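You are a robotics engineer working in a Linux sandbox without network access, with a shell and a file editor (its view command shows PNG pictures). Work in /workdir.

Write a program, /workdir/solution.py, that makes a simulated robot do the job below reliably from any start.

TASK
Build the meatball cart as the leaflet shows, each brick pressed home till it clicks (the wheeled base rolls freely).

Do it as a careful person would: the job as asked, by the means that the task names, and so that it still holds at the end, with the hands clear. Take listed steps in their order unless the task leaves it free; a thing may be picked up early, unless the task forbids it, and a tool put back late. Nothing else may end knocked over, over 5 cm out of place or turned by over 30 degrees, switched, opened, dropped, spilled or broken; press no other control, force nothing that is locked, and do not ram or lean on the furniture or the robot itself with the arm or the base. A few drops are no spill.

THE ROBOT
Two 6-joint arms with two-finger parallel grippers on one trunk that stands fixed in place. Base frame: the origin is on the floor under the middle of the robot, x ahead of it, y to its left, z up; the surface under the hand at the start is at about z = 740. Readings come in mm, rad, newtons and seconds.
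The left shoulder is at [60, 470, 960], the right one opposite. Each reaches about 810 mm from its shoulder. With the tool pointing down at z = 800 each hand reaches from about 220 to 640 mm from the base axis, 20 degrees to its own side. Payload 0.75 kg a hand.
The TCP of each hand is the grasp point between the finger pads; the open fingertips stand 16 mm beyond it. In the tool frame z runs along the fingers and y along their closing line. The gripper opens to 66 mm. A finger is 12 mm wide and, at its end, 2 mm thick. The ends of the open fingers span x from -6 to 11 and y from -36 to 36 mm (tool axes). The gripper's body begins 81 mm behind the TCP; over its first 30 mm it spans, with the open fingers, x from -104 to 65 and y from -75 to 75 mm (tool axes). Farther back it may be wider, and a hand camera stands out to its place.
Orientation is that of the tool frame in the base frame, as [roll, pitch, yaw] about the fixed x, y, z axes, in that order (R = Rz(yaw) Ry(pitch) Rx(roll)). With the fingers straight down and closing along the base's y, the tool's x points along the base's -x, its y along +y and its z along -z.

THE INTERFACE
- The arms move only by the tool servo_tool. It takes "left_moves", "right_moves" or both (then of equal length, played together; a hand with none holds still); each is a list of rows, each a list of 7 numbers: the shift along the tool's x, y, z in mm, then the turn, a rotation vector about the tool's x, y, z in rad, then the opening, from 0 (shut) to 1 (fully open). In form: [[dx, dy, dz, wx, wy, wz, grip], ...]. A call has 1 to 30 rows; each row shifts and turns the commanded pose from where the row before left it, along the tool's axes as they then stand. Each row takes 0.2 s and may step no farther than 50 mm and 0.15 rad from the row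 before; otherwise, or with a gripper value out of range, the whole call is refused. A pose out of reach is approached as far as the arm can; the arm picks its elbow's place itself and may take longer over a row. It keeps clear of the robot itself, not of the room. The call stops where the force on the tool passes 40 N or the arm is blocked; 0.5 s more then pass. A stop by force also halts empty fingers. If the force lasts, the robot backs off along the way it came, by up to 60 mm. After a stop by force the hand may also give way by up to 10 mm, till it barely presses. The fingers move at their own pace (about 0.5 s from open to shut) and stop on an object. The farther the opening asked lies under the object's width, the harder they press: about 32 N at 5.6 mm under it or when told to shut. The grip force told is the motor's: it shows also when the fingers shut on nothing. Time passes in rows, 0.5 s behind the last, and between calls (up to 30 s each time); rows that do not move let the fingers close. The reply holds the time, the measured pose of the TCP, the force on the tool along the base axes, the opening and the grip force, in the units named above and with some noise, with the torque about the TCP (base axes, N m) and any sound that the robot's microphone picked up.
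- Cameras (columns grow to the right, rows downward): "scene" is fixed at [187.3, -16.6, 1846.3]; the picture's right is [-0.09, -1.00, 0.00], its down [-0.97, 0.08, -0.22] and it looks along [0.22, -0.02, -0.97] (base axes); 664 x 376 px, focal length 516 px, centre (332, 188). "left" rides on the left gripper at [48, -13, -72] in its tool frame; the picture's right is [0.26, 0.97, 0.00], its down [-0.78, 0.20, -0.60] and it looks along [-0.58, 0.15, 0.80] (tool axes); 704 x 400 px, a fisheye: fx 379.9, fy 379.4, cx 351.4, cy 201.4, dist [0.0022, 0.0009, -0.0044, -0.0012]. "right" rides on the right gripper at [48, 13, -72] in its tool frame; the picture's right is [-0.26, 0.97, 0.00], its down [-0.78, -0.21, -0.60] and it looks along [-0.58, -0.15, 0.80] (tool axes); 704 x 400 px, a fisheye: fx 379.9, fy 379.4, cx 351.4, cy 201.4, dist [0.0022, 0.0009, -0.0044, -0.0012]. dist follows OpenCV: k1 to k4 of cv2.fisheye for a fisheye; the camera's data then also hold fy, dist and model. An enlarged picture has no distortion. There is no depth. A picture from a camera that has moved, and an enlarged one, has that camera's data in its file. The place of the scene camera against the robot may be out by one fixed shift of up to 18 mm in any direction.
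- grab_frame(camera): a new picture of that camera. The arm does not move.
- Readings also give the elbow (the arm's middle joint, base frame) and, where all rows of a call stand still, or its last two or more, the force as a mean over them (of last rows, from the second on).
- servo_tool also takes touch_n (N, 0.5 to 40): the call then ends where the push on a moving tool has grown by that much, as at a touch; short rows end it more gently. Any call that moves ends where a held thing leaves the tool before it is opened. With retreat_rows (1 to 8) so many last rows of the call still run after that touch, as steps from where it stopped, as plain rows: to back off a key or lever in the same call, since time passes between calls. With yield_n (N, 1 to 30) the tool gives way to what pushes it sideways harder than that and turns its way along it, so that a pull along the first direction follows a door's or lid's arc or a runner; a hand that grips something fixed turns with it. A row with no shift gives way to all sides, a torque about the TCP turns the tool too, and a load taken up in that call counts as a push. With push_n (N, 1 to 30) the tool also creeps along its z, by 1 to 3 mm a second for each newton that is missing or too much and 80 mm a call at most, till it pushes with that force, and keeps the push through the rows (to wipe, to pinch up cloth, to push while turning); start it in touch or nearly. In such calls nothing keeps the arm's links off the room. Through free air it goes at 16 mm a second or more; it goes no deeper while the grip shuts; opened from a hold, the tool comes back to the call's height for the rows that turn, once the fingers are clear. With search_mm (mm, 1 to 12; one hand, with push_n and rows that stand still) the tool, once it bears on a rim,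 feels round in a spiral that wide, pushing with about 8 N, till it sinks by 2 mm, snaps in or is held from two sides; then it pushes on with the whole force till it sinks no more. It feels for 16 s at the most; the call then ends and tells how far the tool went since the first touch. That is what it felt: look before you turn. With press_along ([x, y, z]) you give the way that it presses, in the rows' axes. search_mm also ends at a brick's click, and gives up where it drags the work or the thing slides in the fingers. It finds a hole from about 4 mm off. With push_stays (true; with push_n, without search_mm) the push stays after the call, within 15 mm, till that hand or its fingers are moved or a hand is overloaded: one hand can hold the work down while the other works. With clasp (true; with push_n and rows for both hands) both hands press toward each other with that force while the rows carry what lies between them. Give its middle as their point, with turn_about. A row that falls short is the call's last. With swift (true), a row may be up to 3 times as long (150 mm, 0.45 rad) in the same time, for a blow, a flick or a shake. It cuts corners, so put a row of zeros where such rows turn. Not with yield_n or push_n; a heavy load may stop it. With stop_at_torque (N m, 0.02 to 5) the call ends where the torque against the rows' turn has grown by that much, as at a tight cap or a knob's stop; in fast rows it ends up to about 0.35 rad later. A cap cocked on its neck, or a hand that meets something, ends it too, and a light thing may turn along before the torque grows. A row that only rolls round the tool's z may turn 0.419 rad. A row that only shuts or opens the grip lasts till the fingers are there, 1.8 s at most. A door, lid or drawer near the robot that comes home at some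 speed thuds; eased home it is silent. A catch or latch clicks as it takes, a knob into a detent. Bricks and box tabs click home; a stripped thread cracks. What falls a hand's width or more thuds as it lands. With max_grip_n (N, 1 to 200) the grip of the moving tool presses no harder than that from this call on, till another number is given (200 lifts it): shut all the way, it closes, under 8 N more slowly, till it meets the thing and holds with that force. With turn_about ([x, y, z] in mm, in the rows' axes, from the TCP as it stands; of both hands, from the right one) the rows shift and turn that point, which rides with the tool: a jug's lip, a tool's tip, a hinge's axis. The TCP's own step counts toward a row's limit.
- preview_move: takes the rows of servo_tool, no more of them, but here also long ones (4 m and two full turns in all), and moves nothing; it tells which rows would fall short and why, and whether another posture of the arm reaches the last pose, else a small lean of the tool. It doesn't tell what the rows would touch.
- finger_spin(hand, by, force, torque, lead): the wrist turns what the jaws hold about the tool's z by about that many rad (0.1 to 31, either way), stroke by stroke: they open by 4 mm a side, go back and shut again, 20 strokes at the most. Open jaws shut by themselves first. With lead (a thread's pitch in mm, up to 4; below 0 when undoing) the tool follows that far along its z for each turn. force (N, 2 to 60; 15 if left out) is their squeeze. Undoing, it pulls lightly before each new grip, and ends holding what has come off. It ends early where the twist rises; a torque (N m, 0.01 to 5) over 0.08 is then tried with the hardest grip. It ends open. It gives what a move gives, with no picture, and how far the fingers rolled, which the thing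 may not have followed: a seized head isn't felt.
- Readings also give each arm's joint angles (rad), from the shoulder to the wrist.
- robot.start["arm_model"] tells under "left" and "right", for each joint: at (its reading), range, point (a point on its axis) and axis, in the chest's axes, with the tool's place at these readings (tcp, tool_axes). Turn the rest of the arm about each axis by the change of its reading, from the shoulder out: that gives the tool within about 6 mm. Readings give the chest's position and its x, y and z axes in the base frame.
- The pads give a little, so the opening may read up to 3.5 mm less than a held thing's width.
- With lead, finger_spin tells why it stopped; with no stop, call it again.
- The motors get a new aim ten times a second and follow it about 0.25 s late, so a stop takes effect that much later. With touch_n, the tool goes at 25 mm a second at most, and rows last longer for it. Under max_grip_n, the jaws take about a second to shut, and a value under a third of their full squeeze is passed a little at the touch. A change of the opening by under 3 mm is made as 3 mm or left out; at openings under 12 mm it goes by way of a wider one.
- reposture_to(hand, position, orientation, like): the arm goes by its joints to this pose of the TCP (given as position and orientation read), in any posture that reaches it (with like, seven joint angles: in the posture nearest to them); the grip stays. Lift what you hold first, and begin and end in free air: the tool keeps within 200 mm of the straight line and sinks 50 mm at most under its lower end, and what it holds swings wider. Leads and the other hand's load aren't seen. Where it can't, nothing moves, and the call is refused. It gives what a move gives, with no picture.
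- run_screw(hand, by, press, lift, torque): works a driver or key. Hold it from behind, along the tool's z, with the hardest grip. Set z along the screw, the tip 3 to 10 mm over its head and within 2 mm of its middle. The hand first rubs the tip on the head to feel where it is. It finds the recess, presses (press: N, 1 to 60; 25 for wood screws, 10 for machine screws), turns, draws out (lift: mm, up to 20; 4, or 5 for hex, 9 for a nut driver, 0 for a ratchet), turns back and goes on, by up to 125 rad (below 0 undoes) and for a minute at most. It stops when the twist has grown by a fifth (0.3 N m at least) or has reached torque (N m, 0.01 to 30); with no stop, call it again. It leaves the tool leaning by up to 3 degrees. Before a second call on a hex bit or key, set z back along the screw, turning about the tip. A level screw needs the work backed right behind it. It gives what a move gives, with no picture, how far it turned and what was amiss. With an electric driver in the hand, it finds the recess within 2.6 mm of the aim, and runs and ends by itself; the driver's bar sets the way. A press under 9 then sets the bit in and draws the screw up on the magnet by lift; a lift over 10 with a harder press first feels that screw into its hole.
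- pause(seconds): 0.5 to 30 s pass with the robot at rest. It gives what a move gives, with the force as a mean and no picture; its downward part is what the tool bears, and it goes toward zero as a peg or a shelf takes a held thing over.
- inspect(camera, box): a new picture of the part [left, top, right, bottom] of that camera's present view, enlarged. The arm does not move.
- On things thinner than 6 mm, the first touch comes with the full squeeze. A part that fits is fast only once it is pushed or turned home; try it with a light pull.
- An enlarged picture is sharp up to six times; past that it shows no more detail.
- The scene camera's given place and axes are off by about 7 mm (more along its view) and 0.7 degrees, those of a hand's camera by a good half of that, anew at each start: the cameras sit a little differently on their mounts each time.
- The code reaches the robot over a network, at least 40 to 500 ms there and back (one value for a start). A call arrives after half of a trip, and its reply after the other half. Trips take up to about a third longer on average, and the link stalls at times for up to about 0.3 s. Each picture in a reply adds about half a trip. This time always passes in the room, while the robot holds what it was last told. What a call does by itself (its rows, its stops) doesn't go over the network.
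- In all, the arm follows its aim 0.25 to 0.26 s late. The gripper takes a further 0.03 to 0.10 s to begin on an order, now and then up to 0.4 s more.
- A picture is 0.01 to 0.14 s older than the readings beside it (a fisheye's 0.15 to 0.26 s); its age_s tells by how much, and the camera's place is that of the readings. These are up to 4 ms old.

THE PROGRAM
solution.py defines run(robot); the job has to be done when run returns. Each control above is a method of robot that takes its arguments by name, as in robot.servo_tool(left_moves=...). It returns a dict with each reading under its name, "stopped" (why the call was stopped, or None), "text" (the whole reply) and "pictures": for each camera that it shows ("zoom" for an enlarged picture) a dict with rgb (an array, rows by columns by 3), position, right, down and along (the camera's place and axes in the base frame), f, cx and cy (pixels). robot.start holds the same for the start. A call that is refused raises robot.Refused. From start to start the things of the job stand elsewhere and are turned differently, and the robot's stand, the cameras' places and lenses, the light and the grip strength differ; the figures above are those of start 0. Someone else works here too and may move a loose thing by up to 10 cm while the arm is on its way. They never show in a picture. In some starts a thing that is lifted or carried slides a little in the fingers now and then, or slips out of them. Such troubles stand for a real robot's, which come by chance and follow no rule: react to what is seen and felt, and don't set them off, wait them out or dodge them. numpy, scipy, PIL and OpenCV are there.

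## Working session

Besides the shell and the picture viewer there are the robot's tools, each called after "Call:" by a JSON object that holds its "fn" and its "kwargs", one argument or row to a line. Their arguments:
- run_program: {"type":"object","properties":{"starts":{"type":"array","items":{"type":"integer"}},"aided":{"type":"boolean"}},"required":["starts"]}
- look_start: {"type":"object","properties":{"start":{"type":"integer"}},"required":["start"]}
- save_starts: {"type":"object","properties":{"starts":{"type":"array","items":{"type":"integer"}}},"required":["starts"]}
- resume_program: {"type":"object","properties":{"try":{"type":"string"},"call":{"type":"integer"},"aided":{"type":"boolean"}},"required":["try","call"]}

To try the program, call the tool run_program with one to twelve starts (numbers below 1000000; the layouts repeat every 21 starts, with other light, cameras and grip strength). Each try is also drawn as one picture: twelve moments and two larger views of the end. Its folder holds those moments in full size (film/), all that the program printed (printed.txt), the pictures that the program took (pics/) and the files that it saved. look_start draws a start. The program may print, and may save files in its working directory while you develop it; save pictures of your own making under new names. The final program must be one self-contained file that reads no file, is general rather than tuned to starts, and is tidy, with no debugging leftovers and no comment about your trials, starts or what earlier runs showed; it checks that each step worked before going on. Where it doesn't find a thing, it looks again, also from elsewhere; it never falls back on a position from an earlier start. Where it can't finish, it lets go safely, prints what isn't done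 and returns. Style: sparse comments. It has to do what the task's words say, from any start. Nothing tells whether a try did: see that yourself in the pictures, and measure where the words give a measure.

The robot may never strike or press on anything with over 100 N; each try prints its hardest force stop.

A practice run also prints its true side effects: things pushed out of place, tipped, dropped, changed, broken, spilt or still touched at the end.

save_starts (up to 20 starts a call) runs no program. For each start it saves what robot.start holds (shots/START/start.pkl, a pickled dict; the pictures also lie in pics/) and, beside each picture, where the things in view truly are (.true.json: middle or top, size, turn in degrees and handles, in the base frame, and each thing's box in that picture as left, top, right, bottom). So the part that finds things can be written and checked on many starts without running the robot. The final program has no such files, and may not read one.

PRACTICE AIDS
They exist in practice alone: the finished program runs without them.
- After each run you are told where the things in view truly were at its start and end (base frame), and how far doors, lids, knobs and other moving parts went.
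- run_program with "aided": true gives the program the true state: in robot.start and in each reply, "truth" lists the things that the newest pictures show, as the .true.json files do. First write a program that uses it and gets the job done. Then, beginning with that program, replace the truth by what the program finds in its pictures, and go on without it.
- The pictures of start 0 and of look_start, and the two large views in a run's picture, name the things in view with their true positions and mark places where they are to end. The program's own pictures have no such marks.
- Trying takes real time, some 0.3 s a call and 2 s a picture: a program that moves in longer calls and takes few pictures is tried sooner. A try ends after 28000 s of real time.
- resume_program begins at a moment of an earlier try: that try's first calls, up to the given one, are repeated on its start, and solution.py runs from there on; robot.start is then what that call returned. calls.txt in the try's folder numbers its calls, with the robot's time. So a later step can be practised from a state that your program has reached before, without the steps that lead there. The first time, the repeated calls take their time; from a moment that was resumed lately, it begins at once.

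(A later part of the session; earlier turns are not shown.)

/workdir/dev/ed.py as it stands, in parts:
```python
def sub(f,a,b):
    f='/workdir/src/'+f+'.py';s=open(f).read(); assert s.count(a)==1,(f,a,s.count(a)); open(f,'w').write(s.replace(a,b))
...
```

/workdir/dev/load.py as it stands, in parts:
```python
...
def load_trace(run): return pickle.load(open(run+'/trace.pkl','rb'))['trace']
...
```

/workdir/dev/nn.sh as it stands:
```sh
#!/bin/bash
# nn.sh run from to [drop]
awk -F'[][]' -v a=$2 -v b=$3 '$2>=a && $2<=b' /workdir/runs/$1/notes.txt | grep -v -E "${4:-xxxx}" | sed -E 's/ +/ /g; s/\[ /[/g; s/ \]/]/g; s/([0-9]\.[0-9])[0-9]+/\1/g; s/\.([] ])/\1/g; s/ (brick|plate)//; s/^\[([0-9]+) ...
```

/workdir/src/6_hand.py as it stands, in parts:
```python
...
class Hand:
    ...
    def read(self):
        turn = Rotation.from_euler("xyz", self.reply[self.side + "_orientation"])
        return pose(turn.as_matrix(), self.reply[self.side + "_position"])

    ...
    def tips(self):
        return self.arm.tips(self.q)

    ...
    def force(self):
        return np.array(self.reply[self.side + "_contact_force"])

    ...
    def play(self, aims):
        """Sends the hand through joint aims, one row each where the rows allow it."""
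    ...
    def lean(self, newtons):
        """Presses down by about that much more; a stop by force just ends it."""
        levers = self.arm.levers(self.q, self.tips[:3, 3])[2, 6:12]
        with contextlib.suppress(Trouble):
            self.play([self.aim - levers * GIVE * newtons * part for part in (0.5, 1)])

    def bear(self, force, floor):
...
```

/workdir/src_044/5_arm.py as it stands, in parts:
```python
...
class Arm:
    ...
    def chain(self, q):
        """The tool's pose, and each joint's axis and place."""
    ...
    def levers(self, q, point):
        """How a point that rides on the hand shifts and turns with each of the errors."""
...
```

View /tmp/s.png

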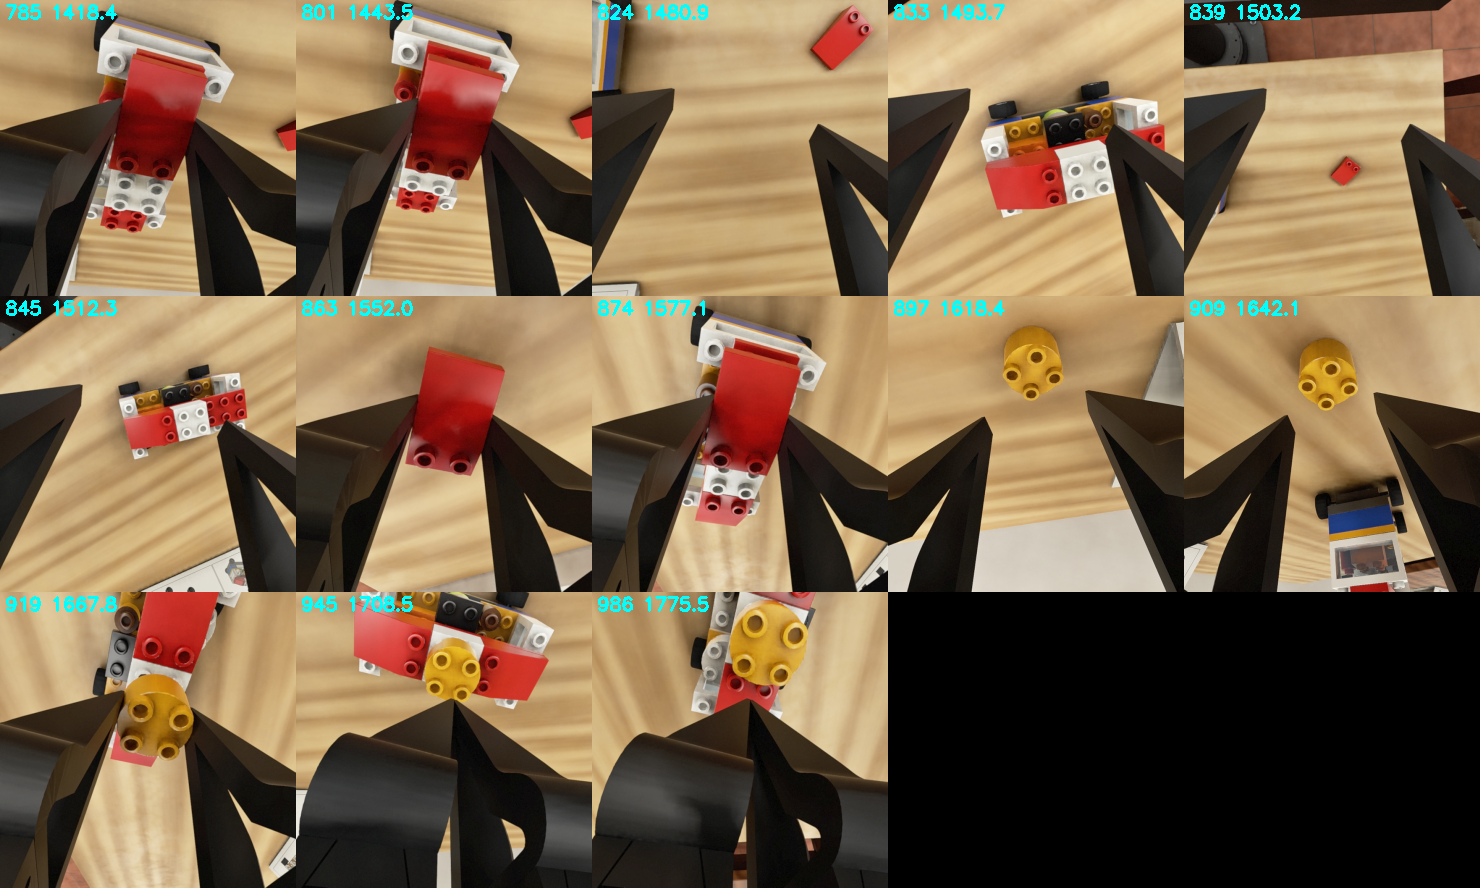

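```bash
cd /workdir && cat dev/rep.py; python3 dev/rep.py 045_start49 803 814 left; python3 dev/rep.py 045_start49 875 884 left
```

```text
import sys
exec(open('/workdir/dev/load.py').read())
TR=load_trace(sorted(glob.glob(f'/workdir/runs/{sys.argv[1]}*'))[0]);a,b=int(sys.argv[2]),int(sys.argv[3]);s=sys.argv[4]
for t in TR:
    if t[0]=='reply' and a<=t[1]<=b:
        r=t[3];print(t[1],round(r['time'],1),r[s+'_position'],r[s+'_contact_force'],r[s+'_opening'],r[s+'_grip_force'],r['stopped'] or '',r.get('heard') or '',*( [r[s+'_joint angles']] if len(sys.argv)>5 else []))
803 1449.2 [383.3, 255.0, 875.8] [-6.1, 3.1, 2.1] 30.5 31.9  
804 1451.0 [387.0, 254.0, 867.1] [-7.4, 5.3, 5.3] 30.5 32.1  
805 1452.1 [389.2, 253.6, 866.4] [-2.6, 2.4, 13.7] 30.5 31.8  
806 1453.2 [388.5, 253.7, 863.8] [-3.5, 2.5, 15.7] 30.5 31.5  
807 1454.3 [387.2, 253.8, 863.6] [-2.2, 2.0, 18.5] 30.5 31.9  click
808 1455.5 [387.2, 253.9, 863.4] [5.1, -2.6, 30.2] 30.5 31.7  
809 1456.8 [394.6, 249.2, 885.0] [1.2, 0.6, -9.0] 30.5 31.7  
810 1459.3 [384.2, 245.1, 915.7] [10.5, -8.0, -2.9] 30.5 31.8  
811 1460.2 [388.6, 242.9, 934.1] [1.1, 0.3, -8.2] 30.5 32.0  
812 1461.4 [389.6, 241.9, 936.7] [0.1, -1.3, -6.1] 35.3 0.1  pop, pop, pop
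813 1463.5 [393.6, 240.0, 995.3] [0.8, 0.5, -7.6] 35.3 0.1  
875 1580.2 [448.0, 271.0, 873.3] [-9.9, 5.3, 0.9] 30.5 31.9  
876 1582.7 [449.4, 268.0, 874.0] [-10.0, 4.9, 0.7] 30.5 31.6  
877 1584.4 [453.6, 265.4, 868.4] [-7.1, 3.2, 8.5] 30.5 31.8  
878 1585.5 [454.6, 264.5, 867.6] [-3.2, 1.5, 14.9] 30.5 31.5  click, click
879 1586.7 [454.7, 264.4, 867.5] [-0.2, -0.2, 22.7] 30.5 31.5  
880 1587.6 [454.6, 264.5, 867.7] [7.1, -4.0, 2.2] 30.5 31.6  
881 1589.1 [454.5, 264.6, 868.1] [5.9, -3.8, -1.0] 35.3 0.0  
882 1591.2 [451.1, 266.4, 894.5] [0.1, -0.9, -8.3] 35.3 0.0  
884 1596.0 [449.7, 254.6, 899.7] [-10.4, 6.6, -1.7] 0.0 22.3  
```

```bash
cd /workdir && python3 dev/rep.py 045_start49 784 802 left; python3 dev/rep.py 045_start49 814 826 left;  sed -n '787,791p;815,822p' runs/045_start49/calls.txt | cut -c1-200; cat > /tmp/t.py <<'EOF'
import sys
exec(open('/workdir/dev/load.py').read())
TR=load_trace('/workdir/runs/045_start49')
for t in TR:
    if t[0]=='step' and 784<=t[1]<=826: print(t[1],((t[3]-t[4])*1e3).round())
    if t[0]=='reply' and t[1] in (789,790): print(t[3]['text'][:600])
EOF
python3 /tmp/t.py
```

```text
784 1418.2 [374.8, 254.4, 868.6] [-0.8, 0.2, 11.4] 30.5 32.2  
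786 1419.9 [375.1, 254.4, 868.5] [-0.3, 0.5, 17.7] 30.5 31.9  
787 1421.0 [375.1, 254.4, 868.4] [3.2, -2.8, 23.4] 30.5 32.1  
788 1422.1 [374.3, 254.4, 867.5] [1.6, -0.3, 29.5] 30.5 31.7  
789 1423.3 [374.8, 254.4, 867.4] [5.3, -2.8, 39.8] 30.5 31.8  
790 1425.0 [379.9, 250.2, 878.0] [1.7, -0.7, -5.2] 30.5 31.7  
792 1426.5 [387.8, 243.1, 901.8] [1.1, 1.0, -5.2] 30.5 31.3  
793 1428.5 [383.8, 251.1, 940.7] [0.5, -0.3, -7.1] 30.5 32.8  
795 1431.7 [395.3, 248.2, 920.0] [0.3, -0.5, 4.6] 30.5 32.2  
796 1434.2 [383.6, 254.7, 893.6] [1.5, -0.9, 5.2] 30.5 32.1  
797 1436.7 [383.4, 255.6, 890.7] [0.5, -0.2, 3.8] 30.5 31.7  
798 1439.3 [382.8, 255.0, 889.4] [2.0, -1.8, 4.7] 30.5 31.7  
799 1441.8 [382.5, 256.7, 888.1] [2.6, -0.8, 5.1] 30.5 31.9  
800 1443.3 [384.3, 255.8, 880.1] [0.7, -0.1, 5.6] 30.5 32.0  
802 1446.7 [382.7, 256.8, 876.3] [-4.9, 2.9, 2.5] 30.5 31.4  
815 1467.6 [407.6, 238.9, 934.0] [-11.5, 7.4, -1.9] 66.1 0.0  
816 1469.3 [411.7, 235.5, 994.7] [0.5, -1.8, -7.2] 66.1 0.0  
817 1470.3 [411.8, 235.6, 995.0] [2.8, -0.8, 0.3] 66.1 0.0  
818 1473.4 [399.9, 245.6, 896.2] [2.6, -1.6, 4.5] 66.1 0.1  
820 1476.1 [487.2, 307.6, 895.4] [-16.2, 5.5, -0.9] 66.1 0.0  
821 1477.8 [482.5, 309.4, 916.7] [2.1, 0.1, -6.3] 66.1 0.1  
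822 1478.8 [482.4, 309.5, 917.1] [1.6, -1.1, 0.2] 66.1 0.2  
823 1480.7 [489.4, 306.5, 895.9] [5.3, -1.3, 2.7] 66.1 0.0  
825 1483.3 [367.8, 346.2, 900.7] [13.4, -3.6, -1.3] 66.1 0.1  
787 1421.0 s servo_tool
788 1422.1 s servo_tool
789 1423.3 s servo_tool
790 1425.0 s servo_tool
791 1425.2 s inspect
815 1467.6 s servo_tool
816 1469.3 s servo_tool
817 1470.3 s reposture_to
818 1473.4 s servo_tool
819 1473.6 s inspect
820 1476.1 s servo_tool
821 1477.8 s servo_tool
822 1478.8 s reposture_to
784 [  2.  16.   7.  -0. -17.   1.]
786 [  1.  26.  13.  -0. -14.  -1.]
787 [  1.  35.  21.  -0. -14.  -1.]
788 [  2.  44.  27.  -0. -13.   1.]Traceback (most recent call last):
  File "/tmp/t.py", line 6, in <module>
    if t[0]=='reply' and t[1] in (789,790): print(t[3]['text'][:600])
                                                  ~~~~^^^^^^^^
KeyError: 'text'
```

```bash
cd /workdir && cat src/5_arm.py; cat dev/sol_full.py | head -70
```

```text
# ---------------------------------------------------------------- the arms

OPEN = 66.0
TIPS = shift(4.5, 0, 14.5)
DOWN = rot(EY * np.pi)
REACH, STRETCH, WRIST_BEND = 584.0, 600.0, 2.05
STAND_FRONT, STAND_TOP = 182.0, 837.0  # the robot keeps its hands out of this corner

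# What the readings may be off by: the arm's stand, its joints, its tool, and what changes with the posture.
ERRORS = np.array([3, 3, 3, 0.004, 0.004, 0.001, 0.015, 0.015, 0.02, 0.05, 0.05, 0.05,
                   2, 2, 2, 0.008, 0.008, 0.008, 0.6, 0.6, 0.8, 0.002, 0.002, 0.002])


def finger_outline(opening, side, depth, across=2):
    """Points round a finger at some depth behind its tip, in the frame of the fingertips."""
    return [(x, side * (opening / 2 + y), -depth) for x in np.linspace(5 + 0.183 * depth, -5 - 0.371 * depth, across)
            for y in (0.102 * depth, 1.7 + 0.4625 * depth)]


def finger_shape(opening):
    shape = Shape()
    for side in (-1, 1):
        c = np.array(finger_outline(opening, side, 0) + finger_outline(opening, side, 76))
        shape.add_hull(c)
        for a, b, part in ((0, 2, 1), (0, 2, 1), (2, 6, 0.52), (1, 5, 0.28)):
            shape.add_line(c[a], c[a] + (c[b] - c[a]) * part)
    return shape


@functools.cache
def hand_points(opening):
    """Points on the fingers and on the gripper's rail, camera and housing."""
    points = [p for side in (-1, 1) for depth in (*range(0, 20, 2), 21, 24, 28, 32, 37, 43, 52, 64, 76)
              for p in finger_outline(opening, side, depth, 4)]
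    for x0, x1, y, z0, z1 in ((-35, 26, opening / 2 + 30, -66, -85), (-42, 26, 76, -96, -135),
                              (38, 62, 28, -82, -116), (-126, -42, 26, -110, -162)):
        grid = [np.linspace(a, b, int((b - a) / 20) + 2) for a, b in ((x0, x1), (-y, y))]
        points += [*itertools.product(*grid, [z0]), *box_corners(x0, x1, -y, y, z1, z1)[::2]]
    return np.array(points)


class Arm:
    """Kinematics in six angles: azimuth, shoulder, elbow, forearm roll, wrist pitch, tool roll."""

    def __init__(self, model, chest):
        shoulder, elbow, wrist = (np.array(model["point"][i]) for i in (1, 3, 5))
        self.shoulder = shoulder + chest
        self.lengths = [np.linalg.norm(b - a) for a, b in
                        ((shoulder, elbow), (elbow, wrist), (wrist, np.array(model["tcp"])))]
        self.correct(np.zeros(len(ERRORS)))

    def correct(self, errors):
        self.errors = errors
        self.stand = shift(*self.shoulder) @ from_twist(errors[:6]) @ shift(*-self.shoulder)
        self.tool = TIPS @ from_twist(errors[12:18] + errors[18:])

    def chain(self, q):
        """The tool's pose, and each joint's axis and place."""
        R, p, axes, places = np.eye(3), self.shoulder, [], []
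        for angle, axis, length in zip(q, (EZ, EY, EY, EZ, EY, EZ), (0, *self.lengths[:2], 0, self.lengths[2], 0)):
            axes.append(R @ axis)
            places.append(p)
            R = R @ rot(axis * angle)
            p = p + R[:, 2] * length
        return pose(R, p), np.array(axes), np.array(places)

    def wrist(self, T):
        return T[:3, 3] - self.lengths[2] * T[:3, 2] - self.shoulder

    def angles(self, T):
        w, (a, b, _) = self.wrist(T), self.lengths
        bend = np.arccos(np.clip((w @ w - a * a - b * b) / (2 * a * b), -1, 1))
        lean = np.arctan2(np.hypot(w[0], w[1]), w[2]) - np.arctan2(b * np.sin(bend), a + b * np.cos(bend))
        azimuth = np.arctan2(w[1], w[0])
        M = (rot(EZ * azimuth) @ rot(EY * (lean + bend))).T @ T[:3, :3]
        return np.array([azimuth, lean, bend, np.arctan2(M[1, 2], M[0, 2]),
                         np.arccos(np.clip(M[2, 2], -1, 1)), np.arctan2(M[2, 1], -M[2, 0])])

    def tips(self, q):
        """Where the fingertips truly are at these readings."""
        return self.stand @ self.chain(q + self.errors[6:12])[0] @ self.tool

    def joints(self, X):
        return self.angles(inv(self.stand) @ X @ inv(self.tool)) - self.errors[6:12]

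    def levers(self, q, point):
        """How a point that rides on the hand shifts and turns with each of the errors."""
        T, axes, places = self.chain(q + self.errors[6:12])
        tips = T @ self.tool

        def turns(about, through):
            return np.c_[np.cross(about, point - through), about]

        def free(R, origin):
            return np.vstack([np.c_[R.T, np.zeros((3, 3))], turns(R.T, origin)])

        tool = free(tips[:3, :3], tips[:3, 3])
        return np.vstack([free(np.eye(3), self.shoulder), turns(axes, places), tool, tool]).T

    def extent(self, X):
        return np.linalg.norm(self.wrist(inv(self.stand) @ X @ inv(self.tool)))

    def meets_stand(self, X):
        if X[0, 3] > 330:
            return False
        points = apply(self.chain(self.joints(X) + SAG)[0] @ TIPS, hand_points(OPEN))
        return ((points[:, 0] < STAND_FRONT) & (points[:, 2] < STAND_TOP)).any()

    def reaches(self, X, reach=REACH):
        if not 165 < self.extent(X) < reach or self.meets_stand(X):
            return False
        q = self.joints(X)
        return abs(q[0]) < 1.9 and q[1] < 1.36 and abs(q[3]) < 1.4 and 0.25 < q[4] < WRIST_BEND and abs(q[5]) < 2.9

    def polar(self, X):
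        """Azimuth, radius and height of the fingertips, their tilt and their roll: for smooth travel."""
        d = X[:3, 3] - self.shoulder
        azimuth = np.arctan2(d[1], d[0])
        R = rot(-EZ * azimuth) @ X[:3, :3]
        tilt = unit(np.cross(-EZ, R[:, 2])) * np.arccos(np.clip(-R[2, 2], -1, 1))
        roll = self.joints(X)[5]
        roll += wrap(yaw_of((rot(tilt) @ DOWN).T @ R) - roll)
        return np.array([azimuth, np.hypot(d[0], d[1]), X[2, 3], tilt[0], tilt[1], roll])

    def from_polar(self, v):
        turn = rot(EZ * v[0])
        return pose(turn @ rot((v[3], v[4], 0)) @ DOWN @ rot(EZ * v[5]), self.shoulder * (1, 1, 0) + turn @ (v[1], 0, v[2]))

    def at_ease(self, v):
        """A waypoint in polar terms, drawn in and tilted till neither elbow nor wrist is at its limit."""
        for _ in range(30):
            X = self.from_polar(v)
            change = np.array([0, 3 * (self.extent(X) > STRETCH - 4), 0, 0, 0.02 * (self.joints(X)[4] > WRIST_BEND), 0])
            if not change.any():
                break
            v = v - change
        return v
exec(open('/workdir/dev/load.py').read())
RESUME=None
UPTO=None
real_run=run
def hook(J,x): pass
#HOOK
def run(robot):
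    try: main(Counted(robot))
    finally: save_trace(robot)
def main(robot):
    if not RESUME: return real_run(robot)
    J,x=restore(robot,*RESUME)
    N=Job(robot)
    for a,b in zip([J,*J.hands],[N,*N.hands]):
        for k,v in vars(b).items(): vars(a).setdefault(k,v)
    for h in J.hands: h.taken=h.tips if h.taken is None else h.taken
    try:
        hook(J,x)
        once=[1];count=J.built+1
        if 'place' in x: J.persist(lambda:J.mount(x['hand'],x['cart'],x['place']) if once and once.pop() else J.add(count))
        [J.persist(J.add,c) for c in range(J.built+1,UPTO+1)] if UPTO else J.assemble()
    except Stuck as e: print('Stopping',e)
    J.persist(J.retire);J.report()
```

```bash
cd /workdir && cat > dev/t54.py <<'EOF'
# lead (aim - q) against the joint torques that the force reading implies
import sys
exec(open('/workdir/dev/load.py').read())
def data(run):
    TR=load_trace(run);rep={};out=[]
    st=pickle.load(open(sorted(glob.glob('/workdir/shots/0/start.pkl'))[0],'rb'))
    arms={s:Arm(st['arm_model'][s],np.array(st['chest position'])) for s in('left','right')}
    for t in TR:
        if t[0]=='reply': rep[t[1]]=t[3]
        if t[0]=='step':
            r=rep[t[1]];s=t[2];aim,q=t[3],t[4]
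            T,ax,pl=arms[s].chain(q);F=np.array(r[s+'_contact_force']);M=np.array(r[s+'_wrist_torque'])*1e3
            tau=np.cross(ax,T[:3,3]-pl)@F+ax@M
            out.append([t[1],s=='left',*(aim-q),*tau,*q,F[2],bool(r['stopped'])])
    return np.array(out,float)
if __name__=='__main__':
  for run in sorted(glob.glob('/workdir/runs/045*'))[:4]:
    D=data(run);D=D[D[:,1]==np.round(D[:,1].mean())]
    print(run[-7:],len(D))
    for j in range(6):
        A=np.c_[D[:,8+j],np.ones(len(D))];y=D[:,2+j];w=np.ones(len(D),bool)
        for _ in range(4):
            c=np.linalg.lstsq(A[w],y[w],rcond=None)[0];e=y-A@c;w=abs(e)<3*max(e[w].std(),1e-4)
        print('  j',j,'1/k %.2f'%(c[0]*1e6),'c %.1f'%(c[1]*1e3),'sd %.1f'%(e[w].std()*1e3),'out',(~w).sum(),'max %.0f'%(abs(e).max()*1e3),'raw sd %.1f'%(y.std()*1e3))
EOF
python3 dev/t54.py
```

```text
start44 529
  j 0 1/k -1.76 c -1.9 sd 2.9 out 9 max 78 raw sd 4.8
  j 1 1/k -4.02 c -11.9 sd 7.9 out 5 max 102 raw sd 18.1
  j 2 1/k -2.40 c -6.4 sd 11.6 out 2 max 57 raw sd 13.8
  j 3 1/k 0.76 c -4.6 sd 4.5 out 4 max 22 raw sd 4.8
  j 4 1/k -0.93 c -3.1 sd 8.8 out 3 max 154 raw sd 11.2
  j 5 1/k -28.10 c -0.4 sd 4.1 out 10 max 169 raw sd 9.6
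start45 581
  j 0 1/k -3.62 c -1.5 sd 3.4 out 0 max 9 raw sd 3.6
  j 1 1/k -3.82 c -9.1 sd 8.0 out 13 max 39 raw sd 17.4
  j 2 1/k -3.01 c -4.1 sd 8.7 out 10 max 33 raw sd 13.0
  j 3 1/k 0.30 c 2.4 sd 3.1 out 3 max 21 raw sd 3.3
  j 4 1/k -0.81 c -6.1 sd 7.0 out 2 max 22 raw sd 7.2
  j 5 1/k -28.87 c -7.6 sd 6.9 out 1 max 23 raw sd 7.0
start46 579
  j 0 1/k -1.93 c 6.0 sd 5.0 out 1 max 32 raw sd 5.2
  j 1 1/k -3.73 c -3.4 sd 9.0 out 8 max 42 raw sd 18.4
  j 2 1/k -2.70 c -14.8 sd 6.9 out 21 max 121 raw sd 13.5
  j 3 1/k -3.92 c -5.7 sd 4.2 out 13 max 69 raw sd 6.8
  j 4 1/k -0.99 c 4.0 sd 5.0 out 12 max 52 raw sd 6.2
  j 5 1/k -23.61 c 9.6 sd 9.4 out 6 max 492 raw sd 23.2
start47 550
  j 0 1/k -1.18 c -0.1 sd 2.1 out 9 max 94 raw sd 4.6
  j 1 1/k -3.92 c -13.1 sd 9.8 out 7 max 204 raw sd 21.3
  j 2 1/k -2.26 c -9.0 sd 7.6 out 16 max 58 raw sd 11.7
  j 3 1/k -2.02 c -0.9 sd 2.7 out 16 max 24 raw sd 3.5
  j 4 1/k -0.74 c -0.4 sd 6.0 out 7 max 226 raw sd 12.1
  j 5 1/k -15.20 c -0.9 sd 3.6 out 16 max 273 raw sd 13.0
```

```bash
cd /workdir && cat > dev/t55.py <<'EOF'
# height of the hand over its aim that the force does not explain
import sys
exec(open('/workdir/dev/load.py').read())
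st=pickle.load(open('/workdir/shots/0/start.pkl','rb'))
arms={s:Arm(st['arm_model'][s],np.array(st['chest position'])) for s in('left','right')}
allr=[]
for run in sorted(sum((glob.glob(f'/workdir/runs/{p}*') for p in sys.argv[1:]),[])):
    try: TR=load_trace(run)
    except Exception: continue
    rep={};R=[]
    for t in TR:
        if t[0]=='reply': rep[t[1]]=t[3]
        if t[0]=='step':
            r=rep[t[1]];s=t[2];aim,q=t[3],t[4];A=arms[s]
            if r['stopped']: continue
            L=A.levers(q,A.tips(q)[:3,3])[:3,6:12];F=np.array(r[s+'_contact_force'])
            res=-L[2]@(aim-q-SAG+GIVE*(F@L))
            R.append((t[1],res,F[2],np.linalg.norm(F),np.abs(aim-q).max()))
    R=np.array(R);m=np.median(R[:,1]);allr.append(R[:,1])
    big=R[abs(R[:,1])>11]
    print(run[-11:],'med %.1f sd %.1f'%(m,R[:,1].std()),len(big),' '.join(f'{int(b[0])}:{b[1]:.0f}' for b in big[:12]),'| F>39:',' '.join(f'{int(b[0])}:{b[3]:.1f}' for b in R[R[:,3]>39]))
a=np.concatenate(allr);print(np.percentile(a,[.1,1,10,50,90,99,99.9]).round(1))
EOF
python3 dev/t55.py 045 041 038
```

```text
038_start22 med 3.4 sd 6.2 117 15:14 31:15 33:-11 38:-15 68:17 84:20 86:13 107:19 110:14 112:-15 121:13 163:-14 | F>39: 669:39.5
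038_start23 med 1.5 sd 6.6 68 15:13 31:13 33:14 124:-13 134:14 135:13 162:16 165:14 170:15 201:13 231:11 265:13 | F>39: 
038_start26 med 0.8 sd 8.4 72 15:14 17:-12 19:-14 48:35 56:-14 70:13 87:-16 89:12 99:14 140:42 144:25 145:-15 | F>39: 
038_start28 med 4.5 sd 7.0 119 15:12 31:14 65:12 70:-15 78:12 80:-18 112:-11 129:11 157:13 159:14 160:13 163:45 | F>39: 381:39.3
038_start29 med 2.0 sd 5.6 42 15:13 17:-14 31:13 35:-12 44:14 72:13 94:16 119:12 188:13 189:15 191:-14 228:-22 | F>39: 
038_start30 med 2.1 sd 5.3 38 15:13 17:-15 19:-11 31:15 33:11 64:14 136:12 271:13 272:12 368:-13 370:-11 412:18 | F>39: 
038_start31 med 2.0 sd 5.9 44 15:13 31:12 53:15 62:13 83:20 87:-22 106:21 111:-19 120:17 125:14 128:-14 138:-13 | F>39: 
038_start32 med 2.5 sd 6.7 28 15:11 31:15 44:16 71:35 74:-30 78:21 81:26 106:11 112:16 185:12 187:-14 188:-12 | F>39: 265:39.5
038_start48 med 0.8 sd 6.7 61 15:14 22:-13 34:14 53:-13 119:-11 128:15 152:15 156:11 173:13 179:-17 212:-13 219:24 | F>39: 451:39.6
041_start33 med 0.1 sd 7.5 79 15:12 31:12 65:16 75:13 76:-11 85:17 100:12 153:12 167:-12 170:-14 182:-11 183:-15 | F>39: 
041_start34 med 3.7 sd 6.0 93 15:12 31:14 33:13 35:-16 66:13 69:16 70:19 71:19 72:22 73:24 74:47 76:11 | F>39: 
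041_start35 med 3.1 sd 5.5 51 15:14 17:-14 19:-11 31:14 43:13 52:17 61:19 63:-17 127:-16 128:-11 138:16 243:17 | F>39: 
041_start36 med 2.8 sd 5.9 66 15:12 17:12 31:14 50:15 123:-12 139:27 187:13 191:-12 201:14 221:16 223:13 225:-13 | F>39: 
041_start37 med 3.8 sd 5.7 55 15:12 31:14 37:14 45:-17 92:11 94:-11 119:11 174:12 199:13 202:13 259:35 265:-13 | F>39: 426:39.8
041_start38 med -0.3 sd 5.8 55 15:12 19:-15 31:16 35:-16 44:16 70:12 73:12 74:-12 115:-15 135:13 138:-15 139:-13 | F>39: 
041_start39 med 1.9 sd 4.8 22 15:13 17:11 19:-12 31:13 33:13 39:12 77:12 164:-17 188:16 216:14 268:15 270:-11 | F>39: 
041_start40 med 2.5 sd 5.6 48 15:14 33:12 51:16 56:11 97:17 98:-15 108:17 178:-11 183:14 204:15 260:15 363:20 | F>39: 
041_start42 med 2.2 sd 5.4 31 31:13 35:-12 50:32 62:-21 64:50 106:14 142:13 170:12 217:12 270:13 361:-13 362:-21 | F>39: 408:39.7
041_start43 med 2.8 sd 5.4 36 15:14 31:14 63:17 84:18 86:15 87:16 105:17 118:17 120:12 235:13 305:11 311:-12 | F>39: 
045_start44 med 1.8 sd 7.4 74 15:15 31:12 35:-14 71:-14 72:-16 77:14 83:12 87:12 123:14 125:-12 131:17 132:12 | F>39: 
045_start45 med 2.8 sd 6.0 71 15:13 57:18 64:17 82:12 109:18 124:-12 166:12 193:23 283:21 285:14 286:18 358:11 | F>39: 
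045_start46 med 2.4 sd 5.9 58 15:13 31:14 33:-13 51:11 57:14 64:18 82:13 120:15 127:18 129:19 130:-20 140:13 | F>39: 
045_start47 med 0.6 sd 8.1 99 15:14 19:-17 31:13 37:12 53:13 70:-12 82:13 92:-13 94:-18 98:19 101:17 102:22 | F>39: 
045_start49 med 4.2 sd 8.4 117 15:14 17:12 31:15 64:13 72:-18 81:-17 124:-14 127:13 131:15 145:-12 170:-12 201:25 | F>39: 789:40.2 983:40.5
045_start50 med 3.6 sd 5.4 45 31:16 35:14 88:16 109:14 145:12 174:15 215:23 218:17 271:17 272:16 323:11 325:13 | F>39: 
045_start51 med 2.4 sd 5.4 42 19:-14 33:14 35:12 44:16 65:15 122:12 125:13 136:12 138:12 198:12 307:-16 336:-17 | F>39: 
045_start52 med 2.9 sd 6.3 68 15:12 31:12 50:13 82:17 86:12 87:12 91:12 121:-25 130:17 135:-12 151:14 193:13 | F>39: 
045_start53 med 2.4 sd 7.4 54 15:13 31:11 33:12 44:15 57:12 75:37 76:19 84:22 87:26 115:-12 162:14 164:11 | F>39: 
045_start54 med 1.0 sd 7.4 86 15:16 17:-14 19:-15 51:14 60:-15 64:13 66:16 74:15 92:-11 132:12 138:20 146:-16 | F>39: 
[-24.2 -15.9  -5.3   2.4   9.7  17.1  38.5]
```

```bash
cd /workdir && cat > dev/t56.py <<'EOF'
import sys
exec(open('/workdir/dev/load.py').read())
st=pickle.load(open('/workdir/shots/0/start.pkl','rb'))
arms={s:Arm(st['arm_model'][s],np.array(st['chest position'])) for s in('left','right')}
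for run in sorted(sum((glob.glob(f'/workdir/runs/{p}*') for p in sys.argv[1:]),[])):
    try: TR=load_trace(run)
    except Exception: continue
    rep={};R=[]
    for t in TR:
        if t[0]=='reply': rep[t[1]]=t[3]
        if t[0]=='step':
            r=rep[t[1]];s=t[2];aim,q=t[3],t[4];A=arms[s]
            L=A.levers(q,A.tips(q)[:3,3])[:3,6:12];F=np.array(r[s+'_contact_force'])
            res=-L[2]@(aim-q-SAG+GIVE*(F@L))
            R.append((t[1],res,F[2],np.linalg.norm(F),A.tips(q)[2,3],r['stopped'],r['time']))
    for i,r in enumerate(R):
        if r[3]>38.8 or r[5] and 'held' not in r[5]:
            print(run[-11:],r[0],'STOP' if r[5] else 'F%.1f'%r[3],' | '.join('r%.0f f%.0f z%+.0f t%.1f'%(x[1],x[2],x[4]-R[i-1][4],x[6]-y[6]) for x,y in zip(R[i:i+5],R[i-1:])))
EOF
python3 dev/t56.py 045 041 038 037 | cut -c1-150
```

```text
/037_start2 638 STOP r57 f-2 z-0 t1.0 | r7 f-4 z+1 t0.8 | r8 f-7 z+34 t1.9 | r9 f-7 z+77 t2.0 | r13 f-0 z+23 t2.7
/037_start2 652 STOP r57 f-0 z+1 t1.4 | r7 f-5 z+1 t0.7 | r7 f-6 z+33 t2.0 | r10 f-8 z+76 t1.8 | r-8 f-2 z+26 t3.0
037_start21 264 STOP r29 f0 z+0 t1.3 | r10 f-3 z+1 t0.9 | r8 f-9 z+28 t2.0 | r2 f4 z-3 t5.4 | r4 f5 z-44 t2.4
037_start21 555 STOP r45 f-3 z-3 t0.9 | r6 f-4 z-2 t0.8 | r10 f-7 z+30 t2.1 | r9 f-7 z+71 t2.0 | r1 f5 z+11 t3.0
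037_start21 568 F39.8 r-4 f40 z+0 t1.0 | r47 f0 z+0 t0.8 | r7 f-4 z-0 t0.9 | r8 f-8 z+28 t2.0 | r7 f-8 z+66 t2.1
037_start21 569 STOP r47 f0 z+0 t0.8 | r7 f-4 z-0 t0.9 | r8 f-8 z+28 t2.0 | r7 f-8 z+66 t2.1 | r3 f4 z+18 t3.0
037_start21 583 STOP r53 f0 z+0 t1.1 | r3 f-3 z-0 t0.9 | r8 f-7 z+29 t2.0 | r9 f-8 z+68 t2.5 | r16 f1 z-22 t4.4
038_start22 669 F39.5 r-6 f39 z-0 t1.2 | r2 f1 z+0 t1.0 | r7 f-7 z+24 t2.3 | r23 f2 z-32 t11.7 | r8 f3 z-80 t3.2
038_start23 311 STOP r39 f0 z+1 t1.2 | r-0 f-6 z+3 t0.8 | r7 f-7 z+39 t2.0 | r8 f-7 z+85 t3.3 | r-8 f-5 z+4 t3.3
038_start26 604 STOP r58 f-0 z+1 t1.2 | r11 f-4 z+3 t0.9 | r6 f-7 z+36 t2.0 | r9 f-7 z+80 t2.0 | r-17 f-2 z+22 t2.9
038_start26 620 STOP r58 f-1 z+1 t1.4 | r16 f-5 z+5 t0.8 | r8 f-8 z+37 t2.0 | r8 f-7 z+81 t2.2 | r-2 f4 z-4 t3.4
038_start26 634 STOP r52 f1 z+1 t1.3 | r15 f-5 z+5 t0.8 | r9 f-7 z+38 t2.1 | r5 f-6 z+80 t2.1 | r20 f-2 z+49 t2.9
038_start26 649 STOP r53 f1 z+1 t1.1 | r19 f-5 z+5 t0.8 | r9 f-8 z+37 t2.0 | r9 f-7 z+79 t2.1 | r-3 f5 z+24 t2.9
038_start26 661 STOP r59 f-0 z+1 t1.5 | r16 f-4 z+5 t0.8 | r8 f-7 z+38 t2.1 | r6 f-6 z+40 t1.7 | r12 f-8 z+83 t1.6
038_start28 381 F39.3 r-3 f39 z-0 t1.3 | r10 f-5 z+1 t1.1 | r4 f-7 z+28 t2.3 | r11 f3 z-3 t8.4 | r-0 f4 z-52 t3.5
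038_start29 259 STOP r31 f1 z+1 t1.2 | r9 f-6 z+3 t0.8 | r7 f-8 z+36 t2.0 | r3 f5 z-1 t6.0 | r2 f5 z-52 t2.8
038_start30 401 STOP r31 f7 z+0 t1.4 | r11 f-4 z+1 t0.9 | r3 f-6 z+31 t2.1 | r8 f5 z-1 t6.4 | r8 f5 z-50 t3.0
038_start32 265 F39.5 r-7 f38 z-0 t1.0 | r1 f1 z+1 t0.6 | r6 f3 z-9 t3.9 | r9 f6 z-60 t2.8 | r10 f8 z-60 t2.2
038_start32 266 STOP r1 f1 z+1 t0.6 | r6 f3 z-8 t3.9 | r9 f6 z-59 t2.8 | r10 f8 z-60 t2.2 | r9 f9 z-60 t1.6
038_start48 355 STOP r39 f-1 z-0 t1.3 | r2 f-6 z+3 t0.8 | r9 f-7 z+38 t2.0 | r2 f4 z-7 t5.2 | r1 f8 z-59 t4.2
038_start48 451 F39.6 r-14 f39 z+0 t1.0 | r4 f-2 z-1 t1.2 | r-1 f-8 z+25 t2.0 | r8 f3 z-12 t9.7 | r7 f5 z-58 t2.6
041_start33 382 STOP r11 f27 z+0 t1.1 | r12 f-6 z+2 t0.8 | r10 f-7 z+37 t2.0 | r10 f-8 z+81 t5.2 | r13 f3 z-7 t4.5
041_start37 426 F39.8 r-9 f39 z-0 t1.0 | r8 f-0 z+1 t0.7 | r7 f-8 z+30 t2.0 | r7 f-8 z+70 t3.7 | r15 f2 z-8 t4.8
041_start37 427 STOP r8 f-0 z+1 t0.7 | r7 f-8 z+30 t2.0 | r7 f-8 z+70 t3.7 | r15 f2 z-8 t4.8 | r3 f3 z-56 t2.7
041_start39 245 STOP r28 f-1 z+0 t1.4 | r6 f-7 z+1 t0.9 | r9 f-9 z+31 t2.1 | r2 f5 z-1 t3.8 | r2 f6 z-57 t3.3
041_start39 311 STOP r39 f1 z+0 t1.4 | r2 f-6 z+1 t0.9 | r6 f-7 z+31 t2.2 | r8 f3 z-5 t6.9 | r-3 f3 z-53 t2.9
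041_start39 570 STOP r34 f-0 z+0 t1.5 | r10 f-6 z+0 t0.9 | r7 f-7 z+31 t2.1 | r8 f-7 z+71 t2.2 | r5 f4 z+17 t3.0
041_start39 583 STOP r36 f-1 z-0 t1.3 | r10 f-6 z+0 t1.0 | r5 f-6 z+32 t2.0 | r8 f-8 z+73 t2.8 | r8 f3 z-31 t4.0
041_start40 297 STOP r21 f16 z+0 t1.5 | r8 f-4 z+0 t1.1 | r8 f-7 z+29 t2.3 | r0 f5 z-0 t6.6 | r-0 f4 z-51 t3.6
041_start40 652 STOP r41 f-1 z+0 t1.8 | r9 f-2 z+0 t1.1 | r8 f-7 z+26 t2.3 | r8 f-8 z+62 t2.8 | r2 f4 z+41 t3.4
041_start40 842 STOP r44 f-0 z+1 t1.9 | r8 f-3 z+2 t1.1 | r8 f-8 z+31 t2.3 | r8 f-8 z+70 t3.3 | r-3 f-4 z-48 t4.6
041_start42 216 STOP r8 f-0 z-0 t0.9 | r12 f1 z+0 t1.1 | r7 f-8 z+48 t1.9 | r7 f-8 z+86 t1.7 | r8 f-0 z+134 t4.5
041_start42 408 F39.7 r-2 f40 z-0 t1.1 | r-0 f0 z+0 t0.8 | r7 f-9 z+30 t2.1 | r8 f-8 z+70 t3.9 | r7 f3 z-5 t3.4
041_start42 409 STOP r-0 f0 z+0 t0.8 | r7 f-9 z+30 t2.1 | r8 f-8 z+70 t3.9 | r7 f3 z-5 t3.4 | r5 f4 z-54 t3.0
045_start49 789 F40.2 r-4 f40 z-0 t1.2 | r34 f-5 z+10 t1.7 | r37 f-5 z+34 t1.5 | r39 f-7 z+73 t2.0 | r38 f5 z+52 t3.2
045_start49 942 STOP r43 f1 z+1 t1.6 | r6 f-5 z+1 t1.0 | r7 f-7 z+33 t2.0 | r7 f-7 z+75 t2.4 | r1 f4 z+26 t3.0
045_start49 955 STOP r42 f1 z+0 t1.3 | r8 f-6 z+1 t0.9 | r9 f-7 z+33 t2.1 | r7 f-6 z+75 t2.4 | r1 f5 z+6 t5.9
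045_start49 970 STOP r44 f0 z+0 t1.2 | r11 f-7 z+2 t1.0 | r9 f-8 z+34 t2.1 | r8 f-7 z+76 t2.3 | r3 f5 z+28 t7.8
045_start49 983 F40.5 r-18 f39 z-0 t1.1 | r10 f-2 z+0 t0.9 | r1 f-8 z+25 t2.2 | r-0 f-6 z+191 t4.2 | r3 f-1 z+189 t1.4
045_start53 264 STOP r42 f1 z+1 t1.4 | r12 f-3 z+2 t0.9 | r6 f-8 z+28 t2.2 | r10 f3 z-8 t5.0 | r7 f7 z-60 t3.3
```

```bash
cd /workdir && cat > /tmp/e.py <<'EOF'
exec(open('/workdir/dev/ed.py').read())
sub('6_hand','''        levers = self.arm.levers(self.q, self.tips[:3, 3])[2, 6:12]
        with contextlib.suppress(Trouble):
            self.play([self.aim - levers * GIVE * newtons * part for part in (0.5, 1)])
''','''        down = -self.arm.levers(self.q, self.tips[:3, 3])[2, 6:12] * GIVE
        with contextlib.suppress(Trouble):
            self.play([self.aim + down * newtons * part for part in (0.5, 1)])
            if np.linalg.norm(self.force) > 39:  # near its limit the robot may drop the push without telling of a stop
                self.play([self.aim - down * 4])
                if self.force[2] < 20:
                    self.aim, self.adrift = self.q, True
''')
EOF
python3 /tmp/e.py; bash dev/nn.sh 045_start44 325 400 'settled|held|look|weak' | head -40; echo; bash dev/nn.sh 045_start53 405 458 'settled|held|look|weak' | head -40; grep -n "LEAFLET = " -A24 src/2_shapes.py
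```

```text
326 at [2.7 1.6 1.5] [4 2 3]
327 at [-0.5 0.9 0.7] [7 3 6]
328 shut 30.8 31.2
330 mount black 2x2 gate 4.3 [0 0 0] roll -0.4
343 land [-0.3 1.6 3.6] 8.6 -> [-1.3 1.8 2.8] 20.1 
344 eased [-1.0 1.7 3.0] 9.1 
345 seen [0.5 1.7 3.3 -0.2 0.8 0.3] 0.7 267
348 along 0.0 23259
353 land [-1.6 -1.0 3.6] 8.2 -> [-2.9 -0.9 2.8] 19.9 
354 eased [-3.0 -1.1 3.1] 9.1 
355 seen [0.2 -1.3 3.3 -0.1 0.7 0.3] 0.8 255
358 along 0.0 23293
363 land [-1.0 -1.0 3.3] 7.8 -> [-1.3 -0.9 2.7] 19.3 
364 eased [-1.5 -1.0 3.0] 7.2 
365 seen [0.8 -1.2 3.4 0.1 0.7 -0.0] 0.7 245
368 along 0.0 23382
376 land [-1.4 0.1 2.6] 7.2 -> [0.6 0.4 -1.0] 19.2 
377 heard click
377 eased [1.7 0.4 -0.7] 5.8 CLICK
378 heard pop
379 heard click
379 home [-0.8 0.2 -0.8] 15.1
380 heard pop
388 heard click
389 thumb [0 16 76.4] [-0.2 0.8 -0.4] [7.1 -2 20.2] CLICK
392 DONE 7 black 2x2 loose 0 cpu 64
392 pick white round right [323 -323] cost 1 tilt -0.0 off 0 z 9.7 open 45.6 
396 anchored [0.5 0.1 -1.1]
398 at [-0.9 -0.1 -1.1] [2 1 5]
399 at [-0.3 -0.3 0.2] [-0 -0 4]
400 shut 30.2 31.4

410 land [-0.9 0.6 3.8] 9.2 -> [-1.0 0.5 3.6] 19.9 
411 eased [-1.9 0.5 3.5] 10.5 
412 seen [-0.0 0.7 3.4 0.0 0.4 0.0] 0.8 294
415 along 0.0 24564
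419 land [-1.5 -1.0 3.5] 11.8 -> [-1.4 -0.9 3.0] 18.6 
420 eased [-3.0 -0.9 2.9] 10.4 
421 seen [-0.3 -1.2 3.2 0.1 0.5 0.6] 0.8 294
424 along -0.0 24469
433 land [-0.9 -0.4 2.3] 7.0 -> [1.0 -0.5 -1.1] 19.4 
434 eased [1.2 -0.4 -1.1] 11.4 
435 seen [-0.4 -0.3 -0.4 -0.0 -0.0 0.2] 0.8 288
439 heard click
439 hard [-0.0 -0.5 -1.1] 11.4 -> [-0.1 -0.9 -1.4] 37.8 CLICK
439 home [-0 -0.9 -1.4] 37.8
440 heard pop
448 heard click
449 thumb [0 16 76.4] [0.4 -0.0 -0.0] [-3 -0.4 18.5] CLICK
452 DONE 7 black 2x2 loose 0 cpu 73
452 pick white round left [340 40] cost 2 tilt -0.0 off 0 z 9.7 open 45.6 
455 at [-2.4 -0.2 -2.8] [-0 2 4]
456 at [-0.9 -0.6 -1.2] [-2 1 4]
457 shut 30.4 33.2
222:LEAFLET = [
223-    (2, BLUE, seat(0.5, 1.5, 0, 1)), (2, BLUE, seat(6.5, 1.5, 0, 1)),
224-    (3, BAR, seat(3.5, 0, 0)), (3, GREEN, seat(3.5, 2.5, 0)),
225-    (4, COUNTER, seat(1, 1.5, 3, 1)), (4, COUNTER, seat(6, 1.5, 3, 1)),
226-    (5, GREY, seat(3.5, 2.5, 3)), (5, LID, seat(3.5, 2.5, 6)),
227-    (6, BOWLS, seat(5.5, 0.5, 4)), (6, ORANGE, seat(1.5, 1.5, 4)),
228-    (7, CHILLI, seat(2, 0, 4)), (7, SOY, seat(5, 3, 4)),
229-    (8, WINDOW, seat(0, 1.5, 4, 1)), (8, WINDOW, seat(7, 1.5, 4, 1)),
230-    (9, ROOF, seat(3.5, 1.5, 10)),
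231-    (10, RIDGE, seat(3.5, 1.5, 11)), (10, SLOPE, seat(1, 1.5, 11, 2)), (10, SLOPE, seat(6, 1.5, 11)),
232-    (11, LAMP, seat(3.5, 1.5, 14)),
233-]
234-STOCK = [BASE] + [kind for _, kind, _ in LEAFLET]
235-KINDS = list(dict.fromkeys(STOCK))
236-
237-
238-@functools.cache
239-def cart_with(count):
240-    """The cart when so many of the leaflet's parts are on it."""
241-    return cart_with(count - 1).joined(*LEAFLET[count - 1][1:]) if count else BASE
```

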